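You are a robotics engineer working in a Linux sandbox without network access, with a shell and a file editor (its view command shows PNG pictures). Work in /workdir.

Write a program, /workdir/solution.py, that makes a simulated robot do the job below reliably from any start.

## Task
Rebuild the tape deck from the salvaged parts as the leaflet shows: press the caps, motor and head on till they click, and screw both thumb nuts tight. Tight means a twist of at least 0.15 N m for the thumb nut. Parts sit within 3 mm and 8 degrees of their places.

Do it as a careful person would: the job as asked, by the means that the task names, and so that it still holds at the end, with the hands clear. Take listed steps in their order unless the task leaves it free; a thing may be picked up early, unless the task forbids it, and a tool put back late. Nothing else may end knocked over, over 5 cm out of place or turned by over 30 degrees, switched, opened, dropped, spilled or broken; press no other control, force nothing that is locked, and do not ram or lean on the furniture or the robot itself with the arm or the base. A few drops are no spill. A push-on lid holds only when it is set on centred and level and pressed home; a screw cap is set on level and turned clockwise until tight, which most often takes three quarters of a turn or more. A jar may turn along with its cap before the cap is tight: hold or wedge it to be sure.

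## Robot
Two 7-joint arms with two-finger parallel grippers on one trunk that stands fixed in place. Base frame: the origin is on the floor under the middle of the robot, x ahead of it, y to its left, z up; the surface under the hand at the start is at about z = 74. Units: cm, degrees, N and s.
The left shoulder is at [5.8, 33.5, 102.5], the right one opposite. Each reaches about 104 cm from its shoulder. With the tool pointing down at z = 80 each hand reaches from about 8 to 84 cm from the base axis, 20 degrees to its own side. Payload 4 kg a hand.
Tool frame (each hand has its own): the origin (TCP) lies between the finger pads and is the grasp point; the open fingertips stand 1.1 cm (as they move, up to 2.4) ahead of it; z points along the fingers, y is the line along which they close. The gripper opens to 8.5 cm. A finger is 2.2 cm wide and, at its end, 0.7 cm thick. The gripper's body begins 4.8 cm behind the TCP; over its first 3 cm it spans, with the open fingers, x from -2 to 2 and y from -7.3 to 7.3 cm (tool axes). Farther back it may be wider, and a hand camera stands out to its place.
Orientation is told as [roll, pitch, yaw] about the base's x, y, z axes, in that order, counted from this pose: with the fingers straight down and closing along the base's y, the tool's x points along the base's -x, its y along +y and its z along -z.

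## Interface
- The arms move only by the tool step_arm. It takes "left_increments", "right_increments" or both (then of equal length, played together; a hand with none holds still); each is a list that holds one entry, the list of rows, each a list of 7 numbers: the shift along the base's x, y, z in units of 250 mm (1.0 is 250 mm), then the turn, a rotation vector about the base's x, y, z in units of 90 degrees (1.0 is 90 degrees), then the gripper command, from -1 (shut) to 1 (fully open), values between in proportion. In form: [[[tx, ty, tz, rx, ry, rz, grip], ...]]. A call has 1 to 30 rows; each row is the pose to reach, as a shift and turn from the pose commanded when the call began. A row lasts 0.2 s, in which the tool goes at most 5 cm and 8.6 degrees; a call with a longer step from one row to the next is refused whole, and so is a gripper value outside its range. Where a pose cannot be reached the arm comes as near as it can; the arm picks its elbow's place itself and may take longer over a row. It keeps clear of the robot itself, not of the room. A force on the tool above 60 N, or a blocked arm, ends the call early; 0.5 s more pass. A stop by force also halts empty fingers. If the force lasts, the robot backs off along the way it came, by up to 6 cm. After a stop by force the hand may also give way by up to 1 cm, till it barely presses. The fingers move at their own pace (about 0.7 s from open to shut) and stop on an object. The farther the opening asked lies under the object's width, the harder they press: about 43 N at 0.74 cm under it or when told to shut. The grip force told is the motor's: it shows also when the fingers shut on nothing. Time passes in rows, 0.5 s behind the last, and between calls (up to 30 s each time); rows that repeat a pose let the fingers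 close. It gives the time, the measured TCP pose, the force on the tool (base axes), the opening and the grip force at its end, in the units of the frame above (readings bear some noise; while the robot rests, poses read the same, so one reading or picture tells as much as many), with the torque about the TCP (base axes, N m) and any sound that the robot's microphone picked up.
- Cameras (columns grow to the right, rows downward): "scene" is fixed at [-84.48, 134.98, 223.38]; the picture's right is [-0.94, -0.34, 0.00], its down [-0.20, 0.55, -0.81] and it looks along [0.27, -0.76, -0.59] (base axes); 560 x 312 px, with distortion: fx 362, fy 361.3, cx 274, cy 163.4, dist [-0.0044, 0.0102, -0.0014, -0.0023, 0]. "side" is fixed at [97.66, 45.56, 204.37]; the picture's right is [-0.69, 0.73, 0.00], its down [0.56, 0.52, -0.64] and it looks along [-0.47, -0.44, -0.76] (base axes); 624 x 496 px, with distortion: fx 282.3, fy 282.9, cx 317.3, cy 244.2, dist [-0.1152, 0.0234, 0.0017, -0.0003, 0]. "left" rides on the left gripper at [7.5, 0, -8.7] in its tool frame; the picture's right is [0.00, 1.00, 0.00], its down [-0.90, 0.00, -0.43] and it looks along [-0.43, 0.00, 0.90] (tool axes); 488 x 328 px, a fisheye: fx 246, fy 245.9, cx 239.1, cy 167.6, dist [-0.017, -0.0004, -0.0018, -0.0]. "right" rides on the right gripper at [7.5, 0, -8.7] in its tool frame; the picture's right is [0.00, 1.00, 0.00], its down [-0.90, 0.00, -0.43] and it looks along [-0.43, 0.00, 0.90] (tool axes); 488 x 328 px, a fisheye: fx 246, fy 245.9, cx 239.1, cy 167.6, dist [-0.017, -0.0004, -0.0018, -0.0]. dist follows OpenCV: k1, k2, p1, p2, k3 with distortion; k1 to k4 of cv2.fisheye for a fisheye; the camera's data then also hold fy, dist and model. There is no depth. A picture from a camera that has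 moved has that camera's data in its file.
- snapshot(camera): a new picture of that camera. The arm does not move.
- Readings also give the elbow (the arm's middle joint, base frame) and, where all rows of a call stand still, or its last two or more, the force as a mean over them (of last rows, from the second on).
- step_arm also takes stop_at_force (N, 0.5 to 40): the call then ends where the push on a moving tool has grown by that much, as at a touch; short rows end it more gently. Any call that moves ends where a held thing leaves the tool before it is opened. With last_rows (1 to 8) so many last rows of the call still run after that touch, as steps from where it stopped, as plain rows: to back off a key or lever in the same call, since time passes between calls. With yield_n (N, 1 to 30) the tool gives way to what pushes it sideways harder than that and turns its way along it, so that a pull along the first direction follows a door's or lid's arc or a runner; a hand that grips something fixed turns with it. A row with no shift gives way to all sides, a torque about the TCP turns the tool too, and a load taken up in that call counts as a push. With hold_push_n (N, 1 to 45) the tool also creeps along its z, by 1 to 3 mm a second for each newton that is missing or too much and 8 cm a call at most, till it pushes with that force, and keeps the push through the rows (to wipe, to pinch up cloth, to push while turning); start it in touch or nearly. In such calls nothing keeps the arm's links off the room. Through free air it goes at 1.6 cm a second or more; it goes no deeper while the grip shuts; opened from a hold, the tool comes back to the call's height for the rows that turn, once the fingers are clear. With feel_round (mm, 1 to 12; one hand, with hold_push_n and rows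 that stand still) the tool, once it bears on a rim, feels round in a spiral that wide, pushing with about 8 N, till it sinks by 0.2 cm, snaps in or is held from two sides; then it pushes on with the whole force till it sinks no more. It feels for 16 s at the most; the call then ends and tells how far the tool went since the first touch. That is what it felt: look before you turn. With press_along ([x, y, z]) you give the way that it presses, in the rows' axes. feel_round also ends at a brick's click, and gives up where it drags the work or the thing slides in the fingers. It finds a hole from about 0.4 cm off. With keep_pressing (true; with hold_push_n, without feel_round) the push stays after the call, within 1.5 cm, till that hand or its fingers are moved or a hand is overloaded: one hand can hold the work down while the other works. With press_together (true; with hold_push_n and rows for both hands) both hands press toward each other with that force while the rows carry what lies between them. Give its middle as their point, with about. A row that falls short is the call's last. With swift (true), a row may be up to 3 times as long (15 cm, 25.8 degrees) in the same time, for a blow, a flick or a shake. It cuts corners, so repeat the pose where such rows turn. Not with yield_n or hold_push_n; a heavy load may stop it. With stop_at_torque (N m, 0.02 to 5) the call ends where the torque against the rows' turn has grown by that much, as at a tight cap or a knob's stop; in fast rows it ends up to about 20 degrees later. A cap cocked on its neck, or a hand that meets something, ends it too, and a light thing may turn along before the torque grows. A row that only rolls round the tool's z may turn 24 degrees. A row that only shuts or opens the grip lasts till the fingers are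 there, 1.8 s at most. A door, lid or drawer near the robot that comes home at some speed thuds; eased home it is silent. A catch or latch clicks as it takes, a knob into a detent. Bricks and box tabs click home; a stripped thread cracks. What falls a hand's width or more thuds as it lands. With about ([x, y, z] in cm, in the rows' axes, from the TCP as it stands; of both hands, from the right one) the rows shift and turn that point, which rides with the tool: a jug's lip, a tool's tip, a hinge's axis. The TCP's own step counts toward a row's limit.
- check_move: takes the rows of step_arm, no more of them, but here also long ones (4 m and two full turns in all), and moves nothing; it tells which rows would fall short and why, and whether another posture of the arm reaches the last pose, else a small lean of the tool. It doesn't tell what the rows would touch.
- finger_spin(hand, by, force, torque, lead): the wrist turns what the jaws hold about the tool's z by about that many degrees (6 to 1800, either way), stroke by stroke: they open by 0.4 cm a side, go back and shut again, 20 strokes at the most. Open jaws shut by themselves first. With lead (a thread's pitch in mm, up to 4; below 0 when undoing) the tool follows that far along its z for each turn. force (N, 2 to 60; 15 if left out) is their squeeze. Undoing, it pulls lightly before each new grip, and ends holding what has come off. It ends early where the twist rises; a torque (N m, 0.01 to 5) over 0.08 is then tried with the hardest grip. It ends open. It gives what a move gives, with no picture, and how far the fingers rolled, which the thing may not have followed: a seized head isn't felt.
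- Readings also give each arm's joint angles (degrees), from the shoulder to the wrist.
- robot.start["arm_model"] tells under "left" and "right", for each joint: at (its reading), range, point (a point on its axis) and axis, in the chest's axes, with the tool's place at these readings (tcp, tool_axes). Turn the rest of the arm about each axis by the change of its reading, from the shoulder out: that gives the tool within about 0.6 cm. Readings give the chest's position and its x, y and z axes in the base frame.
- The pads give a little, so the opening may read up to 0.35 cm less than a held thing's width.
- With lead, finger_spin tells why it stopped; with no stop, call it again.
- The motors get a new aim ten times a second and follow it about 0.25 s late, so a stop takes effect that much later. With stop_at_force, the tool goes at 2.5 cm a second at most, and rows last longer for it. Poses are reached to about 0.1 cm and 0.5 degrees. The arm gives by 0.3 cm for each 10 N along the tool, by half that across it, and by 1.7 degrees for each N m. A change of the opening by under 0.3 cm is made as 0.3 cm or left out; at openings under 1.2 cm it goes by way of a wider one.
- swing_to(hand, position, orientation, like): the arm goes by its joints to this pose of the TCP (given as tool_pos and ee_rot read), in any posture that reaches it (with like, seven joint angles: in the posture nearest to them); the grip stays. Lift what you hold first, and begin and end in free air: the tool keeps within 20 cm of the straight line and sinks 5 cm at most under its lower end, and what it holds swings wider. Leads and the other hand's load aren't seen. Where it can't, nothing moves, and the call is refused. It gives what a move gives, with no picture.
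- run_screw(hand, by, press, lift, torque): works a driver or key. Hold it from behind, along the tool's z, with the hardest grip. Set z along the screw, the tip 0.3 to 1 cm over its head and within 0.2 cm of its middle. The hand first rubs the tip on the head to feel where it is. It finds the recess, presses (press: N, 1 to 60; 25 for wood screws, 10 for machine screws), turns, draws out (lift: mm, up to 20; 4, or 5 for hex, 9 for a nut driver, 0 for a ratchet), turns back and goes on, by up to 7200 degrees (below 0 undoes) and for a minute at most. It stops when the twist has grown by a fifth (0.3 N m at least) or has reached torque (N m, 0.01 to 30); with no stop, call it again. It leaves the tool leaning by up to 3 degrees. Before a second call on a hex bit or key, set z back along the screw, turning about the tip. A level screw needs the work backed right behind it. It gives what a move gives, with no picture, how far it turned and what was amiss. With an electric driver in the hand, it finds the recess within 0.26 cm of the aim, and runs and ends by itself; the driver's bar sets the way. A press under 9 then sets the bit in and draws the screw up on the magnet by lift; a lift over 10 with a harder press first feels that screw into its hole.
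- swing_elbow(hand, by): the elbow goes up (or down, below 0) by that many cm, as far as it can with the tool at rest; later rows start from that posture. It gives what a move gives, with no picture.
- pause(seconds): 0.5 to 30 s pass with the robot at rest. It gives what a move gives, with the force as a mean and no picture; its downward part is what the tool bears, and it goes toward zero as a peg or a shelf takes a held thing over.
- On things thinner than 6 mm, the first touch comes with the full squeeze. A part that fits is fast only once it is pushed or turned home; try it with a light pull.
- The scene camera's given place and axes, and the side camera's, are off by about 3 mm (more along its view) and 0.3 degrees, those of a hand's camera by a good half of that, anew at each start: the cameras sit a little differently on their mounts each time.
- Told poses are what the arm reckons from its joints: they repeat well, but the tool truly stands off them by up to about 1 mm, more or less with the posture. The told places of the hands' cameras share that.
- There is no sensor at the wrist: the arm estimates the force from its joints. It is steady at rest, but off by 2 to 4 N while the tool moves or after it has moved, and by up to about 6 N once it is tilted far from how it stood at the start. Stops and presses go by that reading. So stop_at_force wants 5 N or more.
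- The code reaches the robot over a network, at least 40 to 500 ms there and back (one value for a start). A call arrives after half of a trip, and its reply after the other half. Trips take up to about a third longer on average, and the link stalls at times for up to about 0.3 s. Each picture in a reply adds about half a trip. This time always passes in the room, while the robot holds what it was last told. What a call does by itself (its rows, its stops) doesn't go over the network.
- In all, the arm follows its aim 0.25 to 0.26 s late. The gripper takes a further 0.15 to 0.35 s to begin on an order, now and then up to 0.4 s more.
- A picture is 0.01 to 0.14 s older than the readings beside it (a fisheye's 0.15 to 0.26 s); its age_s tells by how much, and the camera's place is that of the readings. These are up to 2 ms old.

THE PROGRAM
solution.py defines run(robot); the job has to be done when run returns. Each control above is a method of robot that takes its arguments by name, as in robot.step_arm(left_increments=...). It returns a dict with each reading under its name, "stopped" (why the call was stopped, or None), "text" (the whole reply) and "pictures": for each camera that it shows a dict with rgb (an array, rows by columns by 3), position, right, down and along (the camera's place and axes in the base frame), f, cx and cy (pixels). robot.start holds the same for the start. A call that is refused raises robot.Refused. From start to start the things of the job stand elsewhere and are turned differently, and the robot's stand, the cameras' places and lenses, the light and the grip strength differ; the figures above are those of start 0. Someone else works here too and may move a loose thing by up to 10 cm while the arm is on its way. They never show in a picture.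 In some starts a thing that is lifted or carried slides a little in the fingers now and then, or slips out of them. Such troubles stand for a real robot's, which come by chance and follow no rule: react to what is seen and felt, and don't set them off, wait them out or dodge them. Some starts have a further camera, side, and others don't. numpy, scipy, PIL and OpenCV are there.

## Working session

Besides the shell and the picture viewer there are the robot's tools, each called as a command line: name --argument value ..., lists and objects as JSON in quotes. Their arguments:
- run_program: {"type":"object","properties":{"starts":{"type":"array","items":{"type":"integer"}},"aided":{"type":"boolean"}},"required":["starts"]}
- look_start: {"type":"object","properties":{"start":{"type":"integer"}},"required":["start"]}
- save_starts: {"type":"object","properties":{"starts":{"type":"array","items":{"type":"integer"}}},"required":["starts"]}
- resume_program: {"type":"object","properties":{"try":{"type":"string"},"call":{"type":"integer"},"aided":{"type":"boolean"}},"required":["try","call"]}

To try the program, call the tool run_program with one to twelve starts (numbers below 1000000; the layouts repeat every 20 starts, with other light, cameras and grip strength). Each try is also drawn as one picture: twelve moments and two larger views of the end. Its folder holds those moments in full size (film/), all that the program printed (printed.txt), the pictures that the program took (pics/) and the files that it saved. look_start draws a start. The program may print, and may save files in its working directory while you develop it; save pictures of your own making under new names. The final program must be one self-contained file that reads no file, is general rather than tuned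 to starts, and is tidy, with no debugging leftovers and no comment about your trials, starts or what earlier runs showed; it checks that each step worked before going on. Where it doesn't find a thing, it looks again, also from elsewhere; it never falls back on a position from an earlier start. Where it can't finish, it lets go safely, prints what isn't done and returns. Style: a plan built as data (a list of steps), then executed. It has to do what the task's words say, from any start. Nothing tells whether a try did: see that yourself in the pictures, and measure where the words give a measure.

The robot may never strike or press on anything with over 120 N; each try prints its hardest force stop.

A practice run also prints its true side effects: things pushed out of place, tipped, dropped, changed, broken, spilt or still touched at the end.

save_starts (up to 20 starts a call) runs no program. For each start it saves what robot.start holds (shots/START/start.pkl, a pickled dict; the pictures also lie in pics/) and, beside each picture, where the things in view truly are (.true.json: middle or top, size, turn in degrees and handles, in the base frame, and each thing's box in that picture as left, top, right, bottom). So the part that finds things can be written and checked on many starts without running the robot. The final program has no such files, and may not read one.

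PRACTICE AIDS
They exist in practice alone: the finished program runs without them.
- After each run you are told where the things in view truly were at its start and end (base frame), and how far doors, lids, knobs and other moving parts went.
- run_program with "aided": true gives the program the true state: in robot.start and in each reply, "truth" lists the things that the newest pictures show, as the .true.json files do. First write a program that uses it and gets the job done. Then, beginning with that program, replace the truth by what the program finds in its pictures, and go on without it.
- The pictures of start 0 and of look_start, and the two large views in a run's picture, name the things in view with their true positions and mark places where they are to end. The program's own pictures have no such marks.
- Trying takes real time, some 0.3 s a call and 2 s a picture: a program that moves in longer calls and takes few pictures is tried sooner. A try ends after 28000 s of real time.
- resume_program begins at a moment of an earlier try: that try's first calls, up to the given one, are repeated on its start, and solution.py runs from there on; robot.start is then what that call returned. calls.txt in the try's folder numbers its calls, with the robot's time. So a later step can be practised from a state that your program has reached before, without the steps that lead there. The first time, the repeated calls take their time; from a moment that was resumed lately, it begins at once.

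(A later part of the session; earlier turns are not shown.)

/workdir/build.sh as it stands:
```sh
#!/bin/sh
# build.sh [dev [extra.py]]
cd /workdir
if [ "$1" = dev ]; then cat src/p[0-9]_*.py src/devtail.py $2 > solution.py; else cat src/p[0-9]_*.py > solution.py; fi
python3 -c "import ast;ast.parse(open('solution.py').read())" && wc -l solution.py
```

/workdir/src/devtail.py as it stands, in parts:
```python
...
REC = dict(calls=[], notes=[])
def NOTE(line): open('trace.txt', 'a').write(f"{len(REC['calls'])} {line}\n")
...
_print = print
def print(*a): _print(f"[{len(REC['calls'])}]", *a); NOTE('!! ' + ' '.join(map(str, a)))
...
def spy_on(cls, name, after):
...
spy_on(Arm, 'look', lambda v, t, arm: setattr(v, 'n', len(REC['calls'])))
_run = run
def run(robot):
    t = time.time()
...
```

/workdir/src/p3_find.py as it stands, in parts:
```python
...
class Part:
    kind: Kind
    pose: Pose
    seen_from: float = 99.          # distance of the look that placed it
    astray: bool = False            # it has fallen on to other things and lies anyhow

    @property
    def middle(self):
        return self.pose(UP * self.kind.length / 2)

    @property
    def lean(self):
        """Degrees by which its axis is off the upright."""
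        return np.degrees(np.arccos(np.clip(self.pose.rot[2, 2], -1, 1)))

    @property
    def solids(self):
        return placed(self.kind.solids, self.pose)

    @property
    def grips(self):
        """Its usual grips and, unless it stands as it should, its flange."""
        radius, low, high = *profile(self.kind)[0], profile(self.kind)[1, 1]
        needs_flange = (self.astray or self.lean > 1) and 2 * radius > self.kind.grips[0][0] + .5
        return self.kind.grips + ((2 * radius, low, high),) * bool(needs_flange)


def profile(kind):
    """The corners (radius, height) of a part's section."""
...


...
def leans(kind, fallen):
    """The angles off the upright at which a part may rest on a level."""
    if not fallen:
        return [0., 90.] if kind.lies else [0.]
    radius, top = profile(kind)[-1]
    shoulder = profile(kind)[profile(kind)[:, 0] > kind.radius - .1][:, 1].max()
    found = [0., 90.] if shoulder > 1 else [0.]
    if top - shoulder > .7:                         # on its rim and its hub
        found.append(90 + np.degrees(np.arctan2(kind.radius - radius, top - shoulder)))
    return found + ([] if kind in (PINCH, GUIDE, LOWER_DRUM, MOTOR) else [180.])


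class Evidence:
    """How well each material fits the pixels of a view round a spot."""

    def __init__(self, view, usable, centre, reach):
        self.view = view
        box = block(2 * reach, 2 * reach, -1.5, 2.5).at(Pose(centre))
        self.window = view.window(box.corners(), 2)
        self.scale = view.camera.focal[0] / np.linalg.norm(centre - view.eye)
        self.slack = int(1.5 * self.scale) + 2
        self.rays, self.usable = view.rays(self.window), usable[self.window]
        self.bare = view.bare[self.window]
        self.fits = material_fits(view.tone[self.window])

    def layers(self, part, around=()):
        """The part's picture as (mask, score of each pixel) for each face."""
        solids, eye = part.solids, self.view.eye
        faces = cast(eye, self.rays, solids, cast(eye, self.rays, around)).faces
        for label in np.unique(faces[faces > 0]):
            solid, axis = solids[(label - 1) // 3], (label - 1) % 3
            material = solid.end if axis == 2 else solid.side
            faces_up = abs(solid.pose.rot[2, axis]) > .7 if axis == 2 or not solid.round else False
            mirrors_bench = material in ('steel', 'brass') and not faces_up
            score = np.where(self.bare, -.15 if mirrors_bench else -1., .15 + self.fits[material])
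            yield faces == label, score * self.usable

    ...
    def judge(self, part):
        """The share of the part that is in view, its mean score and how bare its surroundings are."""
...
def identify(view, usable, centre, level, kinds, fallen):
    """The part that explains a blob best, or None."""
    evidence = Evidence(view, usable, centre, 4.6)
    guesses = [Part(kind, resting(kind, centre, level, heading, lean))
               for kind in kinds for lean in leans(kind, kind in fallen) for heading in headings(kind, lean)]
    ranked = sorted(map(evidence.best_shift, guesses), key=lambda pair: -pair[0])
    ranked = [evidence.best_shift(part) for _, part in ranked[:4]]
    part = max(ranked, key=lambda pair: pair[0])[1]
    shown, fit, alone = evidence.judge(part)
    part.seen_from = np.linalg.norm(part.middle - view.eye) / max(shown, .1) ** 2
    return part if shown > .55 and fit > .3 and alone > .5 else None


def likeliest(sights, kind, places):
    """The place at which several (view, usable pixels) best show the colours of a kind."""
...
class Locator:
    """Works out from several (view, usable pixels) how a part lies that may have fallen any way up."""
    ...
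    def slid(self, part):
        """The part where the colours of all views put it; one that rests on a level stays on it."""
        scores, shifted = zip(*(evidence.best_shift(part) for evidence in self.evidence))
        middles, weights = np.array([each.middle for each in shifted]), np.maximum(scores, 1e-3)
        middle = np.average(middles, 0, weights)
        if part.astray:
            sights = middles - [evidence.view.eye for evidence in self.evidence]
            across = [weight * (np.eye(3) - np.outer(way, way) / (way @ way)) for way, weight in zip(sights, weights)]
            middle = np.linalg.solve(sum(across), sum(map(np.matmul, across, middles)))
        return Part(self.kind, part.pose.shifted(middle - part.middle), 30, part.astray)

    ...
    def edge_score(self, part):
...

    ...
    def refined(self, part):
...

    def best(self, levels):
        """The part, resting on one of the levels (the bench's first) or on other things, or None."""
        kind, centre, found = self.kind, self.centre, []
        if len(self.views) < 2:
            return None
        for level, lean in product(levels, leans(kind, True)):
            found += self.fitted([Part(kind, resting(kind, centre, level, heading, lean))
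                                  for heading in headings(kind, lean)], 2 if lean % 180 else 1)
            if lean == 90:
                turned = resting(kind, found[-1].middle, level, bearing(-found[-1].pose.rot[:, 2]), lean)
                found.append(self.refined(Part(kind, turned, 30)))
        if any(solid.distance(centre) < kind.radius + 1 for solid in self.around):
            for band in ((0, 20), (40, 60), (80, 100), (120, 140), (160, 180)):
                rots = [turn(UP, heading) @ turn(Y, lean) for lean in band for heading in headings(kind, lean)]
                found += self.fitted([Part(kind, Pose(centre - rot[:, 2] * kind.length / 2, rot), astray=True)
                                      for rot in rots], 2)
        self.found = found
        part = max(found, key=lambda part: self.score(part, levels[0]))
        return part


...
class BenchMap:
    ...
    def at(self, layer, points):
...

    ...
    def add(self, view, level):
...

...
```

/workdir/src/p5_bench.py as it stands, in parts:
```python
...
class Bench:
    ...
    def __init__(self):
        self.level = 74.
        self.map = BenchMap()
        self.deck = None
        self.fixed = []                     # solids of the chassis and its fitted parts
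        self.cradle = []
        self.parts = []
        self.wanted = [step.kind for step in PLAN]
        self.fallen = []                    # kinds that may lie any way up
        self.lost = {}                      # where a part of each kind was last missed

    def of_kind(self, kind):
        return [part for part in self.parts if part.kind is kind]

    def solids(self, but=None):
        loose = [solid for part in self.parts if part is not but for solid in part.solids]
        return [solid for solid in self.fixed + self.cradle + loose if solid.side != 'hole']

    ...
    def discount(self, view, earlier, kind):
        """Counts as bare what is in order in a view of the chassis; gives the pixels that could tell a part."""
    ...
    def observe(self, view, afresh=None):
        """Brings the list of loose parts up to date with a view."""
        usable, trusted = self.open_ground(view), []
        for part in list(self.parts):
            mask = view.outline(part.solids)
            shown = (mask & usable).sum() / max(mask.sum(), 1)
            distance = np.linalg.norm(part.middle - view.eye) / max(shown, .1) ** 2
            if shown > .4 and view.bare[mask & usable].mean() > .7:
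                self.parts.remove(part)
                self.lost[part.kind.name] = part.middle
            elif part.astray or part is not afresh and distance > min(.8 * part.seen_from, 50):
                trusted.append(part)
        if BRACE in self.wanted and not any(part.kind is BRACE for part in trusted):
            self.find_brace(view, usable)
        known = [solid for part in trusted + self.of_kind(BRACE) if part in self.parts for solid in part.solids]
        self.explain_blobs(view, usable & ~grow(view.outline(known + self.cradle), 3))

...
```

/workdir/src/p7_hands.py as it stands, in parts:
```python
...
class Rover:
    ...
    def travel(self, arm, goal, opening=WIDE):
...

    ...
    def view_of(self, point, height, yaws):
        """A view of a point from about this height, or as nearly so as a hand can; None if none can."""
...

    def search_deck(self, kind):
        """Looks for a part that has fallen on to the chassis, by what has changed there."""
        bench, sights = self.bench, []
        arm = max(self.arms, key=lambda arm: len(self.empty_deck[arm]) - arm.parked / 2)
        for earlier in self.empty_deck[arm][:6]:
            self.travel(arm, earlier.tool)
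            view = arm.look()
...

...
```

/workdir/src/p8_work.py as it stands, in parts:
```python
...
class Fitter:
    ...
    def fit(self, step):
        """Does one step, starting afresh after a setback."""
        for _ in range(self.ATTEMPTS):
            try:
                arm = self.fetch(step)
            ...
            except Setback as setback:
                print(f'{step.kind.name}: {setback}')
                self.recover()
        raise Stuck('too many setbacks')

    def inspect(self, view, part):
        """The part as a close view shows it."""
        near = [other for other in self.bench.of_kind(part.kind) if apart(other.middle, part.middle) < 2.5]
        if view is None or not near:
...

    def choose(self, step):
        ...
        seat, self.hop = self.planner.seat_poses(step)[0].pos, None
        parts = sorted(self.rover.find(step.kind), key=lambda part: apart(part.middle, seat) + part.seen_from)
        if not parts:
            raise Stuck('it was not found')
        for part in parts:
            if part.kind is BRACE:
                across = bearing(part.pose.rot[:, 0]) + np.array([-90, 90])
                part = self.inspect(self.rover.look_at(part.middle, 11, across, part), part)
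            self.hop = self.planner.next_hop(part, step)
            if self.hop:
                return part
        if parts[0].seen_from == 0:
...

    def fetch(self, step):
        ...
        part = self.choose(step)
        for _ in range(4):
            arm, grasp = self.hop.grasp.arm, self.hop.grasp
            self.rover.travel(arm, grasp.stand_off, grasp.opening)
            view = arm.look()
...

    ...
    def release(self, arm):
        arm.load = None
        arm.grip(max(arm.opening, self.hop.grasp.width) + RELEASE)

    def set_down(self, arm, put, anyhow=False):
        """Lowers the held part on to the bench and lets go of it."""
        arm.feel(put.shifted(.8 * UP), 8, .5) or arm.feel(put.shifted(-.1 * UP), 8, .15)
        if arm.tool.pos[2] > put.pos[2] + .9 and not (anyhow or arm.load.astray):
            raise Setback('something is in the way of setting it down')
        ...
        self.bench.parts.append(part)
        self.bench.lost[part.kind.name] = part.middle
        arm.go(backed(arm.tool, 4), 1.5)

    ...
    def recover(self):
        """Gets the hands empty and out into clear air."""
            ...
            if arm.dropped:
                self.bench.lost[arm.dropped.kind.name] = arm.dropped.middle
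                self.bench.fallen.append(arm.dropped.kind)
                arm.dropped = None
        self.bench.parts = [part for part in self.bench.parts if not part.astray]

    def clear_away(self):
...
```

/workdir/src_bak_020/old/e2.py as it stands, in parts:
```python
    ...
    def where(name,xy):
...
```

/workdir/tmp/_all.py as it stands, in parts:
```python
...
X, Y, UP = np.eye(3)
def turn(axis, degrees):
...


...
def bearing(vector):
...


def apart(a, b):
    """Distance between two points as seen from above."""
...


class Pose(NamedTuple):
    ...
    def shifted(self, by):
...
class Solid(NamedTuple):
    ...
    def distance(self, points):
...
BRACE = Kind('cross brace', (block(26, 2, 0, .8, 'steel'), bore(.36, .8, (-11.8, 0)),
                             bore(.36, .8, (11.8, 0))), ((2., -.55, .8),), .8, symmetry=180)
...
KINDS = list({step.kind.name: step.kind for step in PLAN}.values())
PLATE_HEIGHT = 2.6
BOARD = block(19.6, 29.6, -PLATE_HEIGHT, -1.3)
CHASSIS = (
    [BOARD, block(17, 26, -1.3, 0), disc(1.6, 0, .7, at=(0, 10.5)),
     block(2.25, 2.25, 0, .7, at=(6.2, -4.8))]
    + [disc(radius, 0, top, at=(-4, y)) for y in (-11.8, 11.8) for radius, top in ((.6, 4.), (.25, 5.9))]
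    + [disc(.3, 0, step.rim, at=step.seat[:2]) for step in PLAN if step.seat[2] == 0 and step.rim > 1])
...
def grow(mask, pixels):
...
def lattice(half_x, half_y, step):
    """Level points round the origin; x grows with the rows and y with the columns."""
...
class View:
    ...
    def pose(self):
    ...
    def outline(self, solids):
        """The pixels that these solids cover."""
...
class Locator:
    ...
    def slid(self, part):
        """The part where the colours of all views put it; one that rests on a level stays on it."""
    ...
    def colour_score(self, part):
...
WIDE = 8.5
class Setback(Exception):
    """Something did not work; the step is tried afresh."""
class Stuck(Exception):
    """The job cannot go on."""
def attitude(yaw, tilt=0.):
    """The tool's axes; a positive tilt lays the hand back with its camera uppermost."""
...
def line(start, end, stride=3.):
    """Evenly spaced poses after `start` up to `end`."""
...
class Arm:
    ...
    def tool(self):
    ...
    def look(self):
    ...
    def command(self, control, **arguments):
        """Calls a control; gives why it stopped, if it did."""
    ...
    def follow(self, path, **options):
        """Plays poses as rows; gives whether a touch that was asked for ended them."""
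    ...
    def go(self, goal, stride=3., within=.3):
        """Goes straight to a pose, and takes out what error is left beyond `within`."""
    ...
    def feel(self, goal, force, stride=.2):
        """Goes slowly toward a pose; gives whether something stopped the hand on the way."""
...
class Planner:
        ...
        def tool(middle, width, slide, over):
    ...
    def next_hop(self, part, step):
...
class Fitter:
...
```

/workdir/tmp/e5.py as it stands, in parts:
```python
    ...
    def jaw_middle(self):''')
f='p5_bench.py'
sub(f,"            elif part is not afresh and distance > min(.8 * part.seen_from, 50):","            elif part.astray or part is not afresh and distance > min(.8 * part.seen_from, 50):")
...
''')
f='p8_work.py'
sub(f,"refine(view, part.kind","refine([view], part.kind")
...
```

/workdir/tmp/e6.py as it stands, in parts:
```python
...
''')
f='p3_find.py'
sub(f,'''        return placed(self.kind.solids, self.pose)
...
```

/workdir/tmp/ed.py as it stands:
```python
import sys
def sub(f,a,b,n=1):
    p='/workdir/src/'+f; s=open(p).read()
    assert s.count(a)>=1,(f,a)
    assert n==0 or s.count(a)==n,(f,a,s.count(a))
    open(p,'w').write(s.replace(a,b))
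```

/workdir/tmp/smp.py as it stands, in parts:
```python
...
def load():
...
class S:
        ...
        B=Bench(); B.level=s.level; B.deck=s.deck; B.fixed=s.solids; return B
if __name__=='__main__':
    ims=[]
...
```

View /workdir/tmp/v0.png

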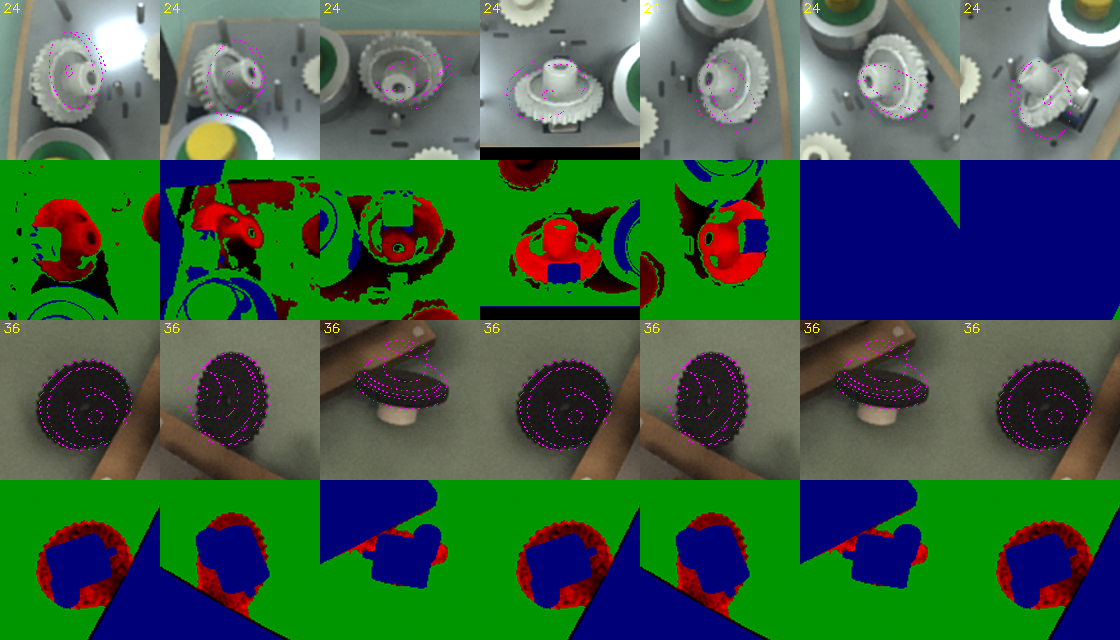

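```bash
cd /workdir/tmp && python3 - <<'EOF'
from ed import sub
sub('p3_find.py','''            score = np.where(self.bare, -.15 if mirrors_bench else -1., .15 + self.fits[material])
''','''            fit = self.fits[material]
            score = np.where(self.bare, -.15 if mirrors_bench else .85 * fit - 1, .15 + fit)
''')
sub('p3_find.py','''    astray: bool = False            # it has fallen on to other things and lies anyhow
''','''    astray: bool = False            # it has fallen on to other things and lies anyhow
    examined: bool = False          # it has been looked at from several sides
''')
sub('p3_find.py','''    def best(self, levels):
        """The part, resting on one of the levels (the bench's first) or on other things, or None."""
        kind, centre, found = self.kind, self.centre, []
        if len(self.views) < 2:
            return None
        for level, lean in product(levels, leans(kind, True)):
''','''    def candidates(self, levels, fallen):
        """Ways in which the part may rest on one of the levels or, having fallen, on other things."""
        kind, centre, found = self.kind, self.centre, []
        for level, lean in product(levels, leans(kind, fallen)):
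''')
sub('p3_find.py','''found.append(self.refined(Part(kind, turned, 30)))
        if any(solid''','''found.append(self.refined(Part(kind, turned)))
        if fallen and any(solid''')
sub('p3_find.py','''        self.found = found
        part = max(found, key=lambda part: self.score(part, levels[0]))
        return part
''','''        return found

    def best(self, levels, fallen):
        """(score, part) for the best candidate, or (0, None); the first level is the bench's."""
        if len(self.views) < 2:
            return 0., None
        score, part = max(((self.score(part, levels[0]), part) for part in self.candidates(levels, fallen)),
                          key=lambda pair: pair[0])
        shown, fit, _ = np.transpose([evidence.judge(part) for evidence in self.evidence])
        size = self.kind.radius + self.kind.length / 2
        if shown @ fit <= .25 * shown.sum() or self.edge_score(part) < 4 * size * len(self.views):
            return 0., None
        raised = part.pose(profile(self.kind)[:, 1:] * UP)[:, 2].min() > levels[-1] > levels[0]
        return score, Part(self.kind, part.pose, 15, part.astray or raised, examined=True)
''')
sub('p3_find.py',"part.middle), 30, part.astray)","part.middle), astray=part.astray)")
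sub('p3_find.py',"raised = part.pose(profile(self.kind)[:, 1:] * UP)[:, 2].min() > levels[-1] > levels[0]","raised = len(levels) > 1 and part.middle[2] > levels[0] + PLATE_HEIGHT + .2")
sub('p3_find.py','''        raised = len(levels) > 1 and part.middle[2] > levels[0] + PLATE_HEIGHT + .2
        return score, Part(self.kind, part.pose, 15, part.astray or raised, examined=True)
''','''        raised = part.middle[2] > levels[0] + PLATE_HEIGHT + .3
        return score, Part(self.kind, part.pose, 15, part.astray or raised, examined=True)
''')
sub('p5_bench.py','elif part.astray or part is not afresh','elif part.examined or part is not afresh')
sub('p5_bench.py','''        self.lost = {}                      # where a part of each kind was last missed
''','''        self.lost = {}                      # where a part of each kind was last missed
        self.familiar = []                  # where things lay before the last setback
''')
sub('p5_bench.py','''    def solids(self, but=None):''','''    def has_fallen(self, kind):
        return kind in self.fallen and kind is not BRACE

    def well_seen(self, kind):
        """The parts of a kind that are placed well enough to go for."""
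        return [part for part in self.of_kind(kind)
                if (part.examined if self.has_fallen(kind) else part.seen_from < 75)]

    def suspects(self, kind):
        """What may be a fallen part of a kind: things that look like one, then what is new near its fall."""
        new = [part for part in self.parts if kind.name in self.lost and apart(part.middle, self.lost[kind.name]) < 25
               and all(apart(part.middle, place) > 1.5 for place in self.familiar)]
        return [part for part in self.of_kind(kind) + sorted(new, key=lambda part: -part.kind.radius)
                if not part.examined and part.kind is not BRACE]

    def forget(self, point, radius):
        self.parts = [part for part in self.parts if part.kind is BRACE or apart(part.middle, point) > radius]

    def solids(self, but=None):''')
s=open('/workdir/src/p7_hands.py').read()
a=s.index('    def search_deck')
s=s[:a]+'''    def examine(self, kind, point, sights=()):
        """Looks at a spot from three sides to tell how a fallen part lies there, or which like part it is."""
        bench, levels, kinds = self.bench, [self.bench.level], [kind]
        views = [self.view_of(point, 8, (yaw - 30, yaw, yaw + 30)) for yaw in (30, 150, 270)]
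        bench.familiar.append(point)
        bench.forget(point, kind.radius + 1.2)
        solids = bench.solids()
        close = [(view, view.clear & ~grow(view.outline(solids), 2)) for view in views if view]
        if sights:
            levels.append(bench.deck.pos[2])
        elif close:
            point = likeliest(close, kind, np.concatenate(
                [lattice(2.4, 2.4, .3) + (*point[:2], bench.level + z) for z in np.arange(.6, 3, .4)]))
            kinds += [other for other in KINDS if other in bench.wanted and other not in (kind, BRACE)
                      and .7 < other.radius / kind.radius < 1.4]
        _, part = max((Locator([*sights, *close], each, point, solids).best(levels, bench.has_fallen(each))
                       for each in kinds), key=lambda pair: pair[0])
        if part:
            bench.forget(part.middle, part.kind.radius + .5)
            bench.parts.append(part)

    def search_deck(self, kind):
        """Looks for a part that has fallen on to the chassis, by what has changed there."""
        bench, sights = self.bench, []
        arm = max(self.arms, key=lambda arm: len(self.empty_deck[arm]) - arm.parked / 2)
        for earlier in self.empty_deck[arm][:6]:
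            self.travel(arm, earlier.tool)
            view = arm.look()
            sights.append((view, bench.discount(view, earlier, kind)))
        places = bench.deck(np.concatenate([lattice(13, 18, .3) + z * UP for z in np.arange(-2, 6.5, .4)]))
        self.examine(kind, likeliest(sights, kind, places), sights)

    def hunt(self, kind):
        """Yields the looks to take for a missing kind, the likeliest first."""
        bench = self.bench
        if kind.name in bench.lost:
            last = np.array([*bench.lost[kind.name][:2], bench.level])
            looks = [partial(self.look_at, last + 9 * aside, 17) for aside in (0 * X, Y, -Y, -X, X)]
            if bench.has_fallen(kind):
                near = BOARD.at(bench.deck).distance(last) < 5
                looks.insert(1 if near else 5, partial(self.search_deck, kind))
            yield from looks
        for part in sorted(bench.parts, key=lambda part: (part.kind is not kind, apart(part.middle, bench.deck.pos))):
            doubtful = part.kind is kind or len(bench.of_kind(part.kind)) > bench.wanted.count(part.kind)
            if doubtful and part in bench.parts and part.seen_from > 22 and apart(part.middle, bench.deck.pos) < 60:
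                yield partial(self.look_at, part.middle, 8)
        for y, x in product((14, 28, 42, 0, -14, -28, -42, -56), (-14, 4, 22)):
            point = np.array([*bench.deck([x, y, 0])[:2], bench.level])
            if bench.map.at(bench.map.inland, point) > 0:
                yield partial(self.look_at, point, 17)

    def find(self, kind):
        """The loose parts of a kind that have been seen well; looks for one, or after a fall for all."""
        bench, looks = self.bench, self.hunt(kind)
        needed = bench.wanted.count(kind) if bench.has_fallen(kind) else 1
        while len(bench.well_seen(kind)) < needed:
            if bench.has_fallen(kind) and (suspects := bench.suspects(kind)):
                self.examine(kind, suspects[0].middle)
            elif look := next(looks, None):
                look()
            else:
                break
        return bench.well_seen(kind)
'''
open('/workdir/src/p7_hands.py','w').write(s)
sub('p8_work.py','''        parts = sorted(self.rover.find(step.kind), key=lambda part: apart(part.middle, seat) + part.seen_from)
        if not parts:
            raise Stuck('it was not found')
''','''        parts = sorted(self.rover.find(step.kind),
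                       key=lambda part: (not part.astray, apart(part.middle, seat) + part.seen_from))
        if not parts:
            raise (Stuck if self.bench.fallen.count(step.kind) > 1 else Setback)('it was not found')
''')
sub('p8_work.py','''                print(f'{step.kind.name}: {setback}')
                self.recover()
''','''                print(f'{step.kind.name}: {setback}')
                self.recover()
                self.bench.doubt(step.kind, isinstance(setback, Upset))
''')
open('/workdir/tmp/_x','w')
EOF
grep -n "fallen" /workdir/src/p8_work.py
```

```text
48:            raise (Stuck if self.bench.fallen.count(step.kind) > 1 else Setback)('it was not found')
109:                self.bench.fallen.append(arm.load.kind)
253:                self.bench.fallen.append(arm.dropped.kind)
```

```bash
cd /workdir/tmp && python3 - <<'EOF'
from ed import sub
sub('p8_work.py','''        if not parts:
            raise (Stuck if self.bench.fallen.count(step.kind) > 1 else Setback)('it was not found')
''','''        if not parts and step.kind in self.bench.fallen:
            raise Stuck('it was not found')
        if not parts:
            self.bench.fallen.add(step.kind.name)
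            raise Setback('it was not found standing as it came')
''')
sub('p8_work.py','if not parts and step.kind in self.bench.fallen','if not parts and step.kind.name in self.bench.fallen')
sub('p8_work.py','''        for _ in range(self.ATTEMPTS):
''','''        setbacks = 0
        for _ in range(self.ATTEMPTS):
''')
sub('p8_work.py','''                self.bench.doubt(step.kind, isinstance(setback, Upset))
''','''                setbacks += 1
                if setbacks > 2:
                    self.bench.fallen.add(step.kind.name)
''')
sub('p8_work.py','self.bench.fallen.append(arm.load.kind)','self.bench.fallen.add(arm.load.kind.name)')
sub('p8_work.py','''                self.bench.lost[arm.dropped.kind.name] = arm.dropped.middle
                self.bench.fallen.append(arm.dropped.kind)
                arm.dropped = None
        self.bench.parts = [part for part in self.bench.parts if not part.astray]
''','''                self.bench.miss(arm.dropped)
                self.bench.fallen.add(arm.dropped.kind.name)
                arm.dropped = None
        self.bench.unsettle()
''')
sub('p8_work.py','near = [other for other in self.bench.of_kind(part.kind) if','near = [other for other in self.bench.well_seen(part.kind) if')
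sub('p8_work.py','''        self.bench.lost[part.kind.name] = part.middle
''','''        self.bench.miss(part)
''')
sub('p8_work.py','''        for _ in range(4):
            arm, grasp = self.hop.grasp.arm, self.hop.grasp
''','''        for looks in range(4):
            arm, grasp = self.hop.grasp.arm, self.hop.grasp
''')
sub('p8_work.py','''            self.hop = self.planner.next_hop(part, step)
            if self.hop is None:
''','''            if looks < 2 or apart(part.pose.pos, grasp.tool(grasp.held.pos)) > .15:
                self.hop = self.planner.next_hop(part, step)
            if self.hop is None:
''')
sub('p8_work.py','''        arm.load = None
        for _ in range(8):
            stopped = arm.command('finger_spin', hand=arm.name, by=1440, force=15, torque=self.TWIST, lead=1.)
            arm.asked = arm.opening
            if 'torque asked for' in stopped:
                return
''','''        arm.load, axis = None, arm.tool.pos[:2]
        for _ in range(8):
            height = arm.tool.pos[2]
            stopped = arm.command('finger_spin', hand=arm.name, by=1440, force=15, torque=self.TWIST, lead=1.)
            arm.asked = arm.opening
            if 'torque asked for' in stopped:
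                return
            if stopped:                             # a fresh, level hold
                self.release(arm)
                level = attitude(bearing(arm.tool.rot[:, 1]) - 90)
                arm.go(Pose(np.array([*axis, arm.tool.pos[2]]), level), within=.1)
                arm.feel(Pose(np.array([*axis, height]), level), 9)
''')
sub('p5_bench.py','''        self.fallen = []                    # kinds that may lie any way up
''','''        self.fallen = set()                 # names of the kinds that may lie any way up
''')
sub('p5_bench.py','return kind in self.fallen and kind is not BRACE','return kind.name in self.fallen and kind is not BRACE')
sub('p5_bench.py','''                self.lost[part.kind.name] = part.middle
''','''                self.miss(part)
''')
sub('p5_bench.py','''    def forget(self, point, radius):''','''    def miss(self, part):
        self.lost[part.kind.name] = part.middle

    def unsettle(self):
        """After a setback, nothing that had fallen is taken to lie as it did."""
        for part in self.parts:
            part.examined = False
            if part.astray:
                self.miss(part)
        self.parts = [part for part in self.parts if not part.astray]
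        self.familiar = [part.middle for part in self.parts]

    def forget(self, point, radius):''')
sub('p3_find.py','leans(kind, kind in fallen)','leans(kind, kind.name in fallen)')
sub('p7_hands.py','''        bench.familiar.append(point)
        bench.forget(point, kind.radius + 1.2)
''','''        bench.familiar.append(point)
        forgotten = bench.forget(point, kind.radius + 1.2)
''')
sub('p7_hands.py','''            bench.parts.append(part)
''','''            bench.parts.append(part)
        else:
            bench.parts += [old for old in forgotten if old.kind is not kind]
''')
sub('p5_bench.py','''        self.parts = [part for part in self.parts if part.kind is BRACE or apart(part.middle, point) > radius]
''','''        """Takes what lies near a point off the list, and gives it."""
        near = [part for part in self.parts if part.kind is not BRACE and apart(part.middle, point) < radius]
        self.parts = [part for part in self.parts if part not in near]
        return near
''')
EOF
cat > loc.py <<'EOF'
from smp import *
import multiprocessing as mp
def one(job):
    i,kname=job; s=S(i); t=time.time(); B=s.bench(); kind=KN.get(kname,s.kind)
    n=len(CHASSIS); dk=BOARD.at(s.deck)
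    solids=[x for x in s.solids if apart(x.pose.pos,s.point)>kind.radius+1.2 or dk.distance(np.r_[x.pose.pos[:2],s.level+.5])<0]
    on=dk.distance(np.array([*s.point[:2],s.level+.5]))<0 or kname and s.views
    sights=[(v,B.discount(v,e,kind)) for v,e in zip(s.views,s.refs)] if on else []
    local=np.concatenate([lattice(2.4,2.4,.3)+(*s.point[:2],s.level+z) for z in np.arange(.6,9 if on else 3,.4)])
    if kname and on: local=s.deck(np.concatenate([lattice(13, 18, .3) + z * UP for z in np.arange(-2, 6.5, .4)]))
    close=[(v,v.clear&~grow(v.outline(solids),2)) for v in s.close]
    if len(close)<2: return job,None
    centre=likeliest(sights or close,kind,local); sights+=close
    levels=[s.level]+[s.deck.pos[2]]*bool(on)
    kinds=[kind]+[o for o in KINDS if not on and o not in (kind,BRACE) and .7<o.radius/kind.radius<1.4 and (KINDS.index(o)>KINDS.index(kind))]
    res=[Locator(sights,k,centre,solids).best(levels,k is kind) for k in kinds]
    res=sorted([(sc,p and p.kind.name,p and tuple(p.pose),p and p.astray) for sc,p in res],key=lambda r:-r[0])
    return job,dict(res=res,kind=kind.name,truth=s.truth,deck=bool(s.views),on=on,centre=centre,t=time.time()-t)
if __name__=='__main__':
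    ids=[(int(x.split(':')[0]),x.split(':')[1].replace('_',' ') if ':' in x else None) for x in sys.argv[1:]]
    os.makedirs('res',exist_ok=True)
    with mp.Pool(2) as P:
        for job,r in P.imap_unordered(one,ids): pickle.dump((job,r),open(f'res/{job[0]:03d}_{job[1]}.pkl','wb'))
EOF
cat > locrep.py <<'EOF'
from dev import *
KN={k.name:k for k in KINDS}; n=0
for f in sorted(glob.glob('res/*.pkl')):
    (i,neg),r=pickle.load(open(f,'rb'))
    if not r: continue
    sc,name,pose,astray=r['res'][0]; T=r['truth']; p=name and Part(KN[name],Pose(*pose))
    tl=T and T['tilt']; sym=r['kind'] in('pinch roller','guide roller','lower drum')
    ok=(not p) if neg else p and name==r['kind'] and (not T or (abs(p.lean-tl)<8 or sym and abs(180-p.lean-tl)<8) and np.linalg.norm(p.middle-T['centre'])<.6)
    close=len(r['res'])>1 and sc and r['res'][1][0]>.8*sc
    n+=bool(ok)
    if not ok or close: print(i,neg,r['kind'],tl,'ok' if ok else 'BAD',p and f"{name} {p.lean:.0f}{'*'*astray} {sc:.0f} {p.middle}",[(x[1],round(x[0])) for x in r['res'][1:2]],f"{r['t']:.0f}s")
print(n,'ok')
EOF
mv res res_old; time timeout 578 python3 loc.py 24 36 $(python3 -c "
import pickle
print(*[i for i in range(124) if not pickle.load(open(f'smp/{i}.pkl','rb'))['views']])"); python3 locrep.py
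```

```text
24 None cam gear 57 BAD None [] 152s
real	7m0.477s
user	13m50.481s
sys	0m3.884s
Traceback (most recent call last):
  File "/workdir/tmp/locrep.py", line 11, in <module>
    if not ok or close: print(i,neg,r['kind'],tl,'ok' if ok else 'BAD',p and f"{name} {p.lean:.0f}{'*'*astray} {sc:.0f} {p.middle}",[(x[1],round(x[0])) for x in r['res'][1:2]],f"{r['t']:.0f}s")
                                                                                                   ~~~^~~~~~~
TypeError: can't multiply sequence by non-int of type 'numpy.bool'
```

```bash
cd /workdir/tmp && sed -i "s/'\*'\*astray/'*'*bool(astray)/" locrep.py && python3 locrep.py
```

```text
24 None cam gear 57 BAD None [] 152s
100 None motor 180 BAD motor 90 116 [52.72 38.8  75.26] [(None, 0)] 7s
114 None motor 179 BAD None [(None, 0)] 15s
87 ok
```

```bash
cd /workdir/tmp && cat > l24.py <<'EOF'
from smp import *
s=S(24); B=s.bench(); kind=s.kind; solids=s.solids
sights=[(v,B.discount(v,e,kind)) for v,e in zip(s.views,s.refs)]
local=np.concatenate([lattice(2.4,2.4,.3)+(*s.point[:2],s.level+z) for z in np.arange(.6,9,.4)])
c=likeliest(sights,kind,local); print(c,s.point)
L=Locator(sights+[(v,v.clear&~grow(v.outline(solids),2)) for v in s.close],kind,c,solids)
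G=[]
for lean in (40,60,80,100,120,140):
  gs=[]
  for h in range(0,360,20):
    rot=turn(UP,h)@turn(Y,lean); p=L.slid(L.slid(Part(kind,Pose(c-rot[:,2]*kind.length/2,rot),astray=True))); gs.append((L.colour_score(p),h,p))
  gs.sort(key=lambda g:-g[0]); print(lean,[(round(a,1),h,p.middle.round(1).tolist()) for a,h,p in gs[:3]])
  if lean==60: G=gs[:3]
for a,h,p in G:
    for k in range(2):
        t=time.time(); p=L.refined(p); print(h,round(p.lean),round(bearing(p.pose.rot[:,2])),p.middle,round(L.edge_score(p)),round(L.colour_score(p),1),round(L.score(p,s.level)),round(time.time()-t))
EOF
python3 l24.py
```

```text
[ 56.3  -15.6   79.79] [ 56.  -15.   79.1]
40 [(np.float64(17.0), 220, [56.0, -15.5, 80.8]), (np.float64(17.0), 0, [56.9, -15.2, 81.1]), (np.float64(17.0), 240, [56.2, -15.6, 80.5])]
60 [(np.float64(18.3), 200, [55.8, -15.4, 80.4]), (np.float64(17.9), 220, [55.9, -15.8, 80.2]), (np.float64(17.2), 240, [56.2, -16.0, 80.0])]
80 [(np.float64(18.1), 240, [56.1, -16.2, 79.7]), (np.float64(17.0), 180, [56.1, -15.2, 80.4]), (np.float64(16.8), 220, [56.0, -16.0, 79.4])]
100 [(np.float64(17.8), 240, [56.2, -16.1, 80.0]), (np.float64(16.0), 40, [56.6, -15.1, 80.1]), (np.float64(15.6), 340, [56.9, -15.5, 80.2])]
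120 [(np.float64(18.3), 220, [55.9, -15.6, 79.7]), (np.float64(18.0), 180, [56.1, -15.2, 79.5]), (np.float64(17.6), 240, [56.1, -15.8, 79.9])]
140 [(np.float64(18.4), 180, [56.0, -15.1, 79.8]), (np.float64(18.4), 200, [56.0, -15.3, 79.6]), (np.float64(17.7), 160, [56.2, -15.1, 80.2])]
200 58 -162 [ 55.84 -15.44  80.31] 91 18.8 84 2
200 59 -164 [ 55.88 -15.43  80.23] 97 18.8 81 2
220 59 -143 [ 55.98 -15.8   80.24] 69 18.1 88 2
220 55 -144 [ 56.04 -15.82  80.22] 85 18.3 102 2
240 57 -123 [ 56.2  -16.07  79.99] 67 16.9 106 2
240 53 -125 [ 56.21 -16.1   79.89] 91 17.1 127 2
```

```bash
cd /workdir && cat > src/x_drop.py <<'EOF'

# ---- dev: lets go of parts on their way to practise the recovery
_carry, _fit = Fitter.carry, Fitter.fit
STATE = dict(drop=False, n=0); SHARE, ON_DECK = .55, .3
def carry(self, arm):
    if not (self.hop.final and STATE['drop']): return _carry(self, arm)
    STATE['drop'] = False; rng = STATE['rng']; a, b = self.hop.route
    arm.go(a)
    if rng.random() < ON_DECK:
        arm.go(b); spot = self.bench.deck([rng.uniform(-9, 8), rng.uniform(-14, 14), 0]); way = turn(UP, rng.uniform(0, 360))[:, 0]
        end = Pose(np.array([*spot[:2], max(b.pos[2], 85.5)]), b.rot)
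    else:
        way = (b.pos - a.pos) / np.linalg.norm(b.pos - a.pos); end = Pose(a.pos + (b.pos - a.pos) * rng.uniform(.05, .4) + UP * rng.uniform(0, 2), turn(a.rot[:, 1], rng.uniform(-25, 25)) @ a.rot)
    try: arm.go(end.shifted(-2 * way))
    except Setback: pass
    load, arm.load = arm.load, None; arm.asked = min(arm.opening + 2, WIDE)
    try: arm.follow(line(arm.tool, end.shifted(2 * way), 1.))
    except Setback: pass
    arm.follow([arm.tool] * 6)
    if load: arm.dropped = Part(load.kind, end @ load.pose)
    self.hop = None
    raise Setback('TEST')
def fit(self, step):
    rng = STATE.setdefault('rng', np.random.default_rng(int(abs(self.arms[0].robot.start['pictures']['left']['rgb'].sum()))))
    STATE['drop'] = step.kind is not BRACE and rng.random() < SHARE
    try: _fit(self, step)
    except Stuck as e:
        _print('SKIP', step.kind.name, e, len(REC['calls'])); NOTE(f'SKIP {step.kind.name} {e}'); self.recover(); self.bench.wanted.remove(step.kind)
        STATE['n'] += 1
        if STATE['n'] > 1: raise
Fitter.carry, Fitter.fit = carry, fit
def print(*a):
    NOTE('!! ' + ' '.join(map(str, a)))
    if a[0].startswith(('Stopped', 'The', 'pics')): _print(*a)
EOF
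python3 - <<'EOF'
import sys; sys.path.insert(0,'/workdir/tmp')
from ed import sub
sub('devtail.py','_run = run\n','''def log_exam(r, t, R, kind, point, sights=()):
    T = {(tuple(x['centre']), x['tilt']) for c in REC['calls'][-14:] for x in c[2].get('truth') or [] if kind.name in x['name'] and apart(x['centre'], point) < 15}
    P = [f"{p.kind.name} {p.middle} lean {p.lean:.0f}{'*' * bool(p.astray)}" for p in R.bench.parts if p.examined and apart(p.middle, point) < 4]
    NOTE(f"   examine{' DECK' * bool(sights)} {kind.name} at {point}: {P} truth {T} {t:.0f}s")
spy_on(Rover, 'examine', log_exam)
_run = run
''')
EOF
./build.sh dev src/x_drop.py; cd tmp; nohup python3 loc.py 3:thumb_nut 3:idler_gear 3:pinch_roller 22:reel_cap 22:pinch_roller 22:audio_head 22:guide_roller 22:thumb_nut 36:idler_gear 36:motor 36:drum_cap 36:guide_roller 49:idler_gear 49:pinch_roller 76:reel_table 76:upper_drum 76:motor 85:cam_gear 85:flywheel 104:lower_drum 104:thumb_nut 104:pinch_roller 104:motor > neg.log 2>&1 &
```

```text
2133 solution.py
```

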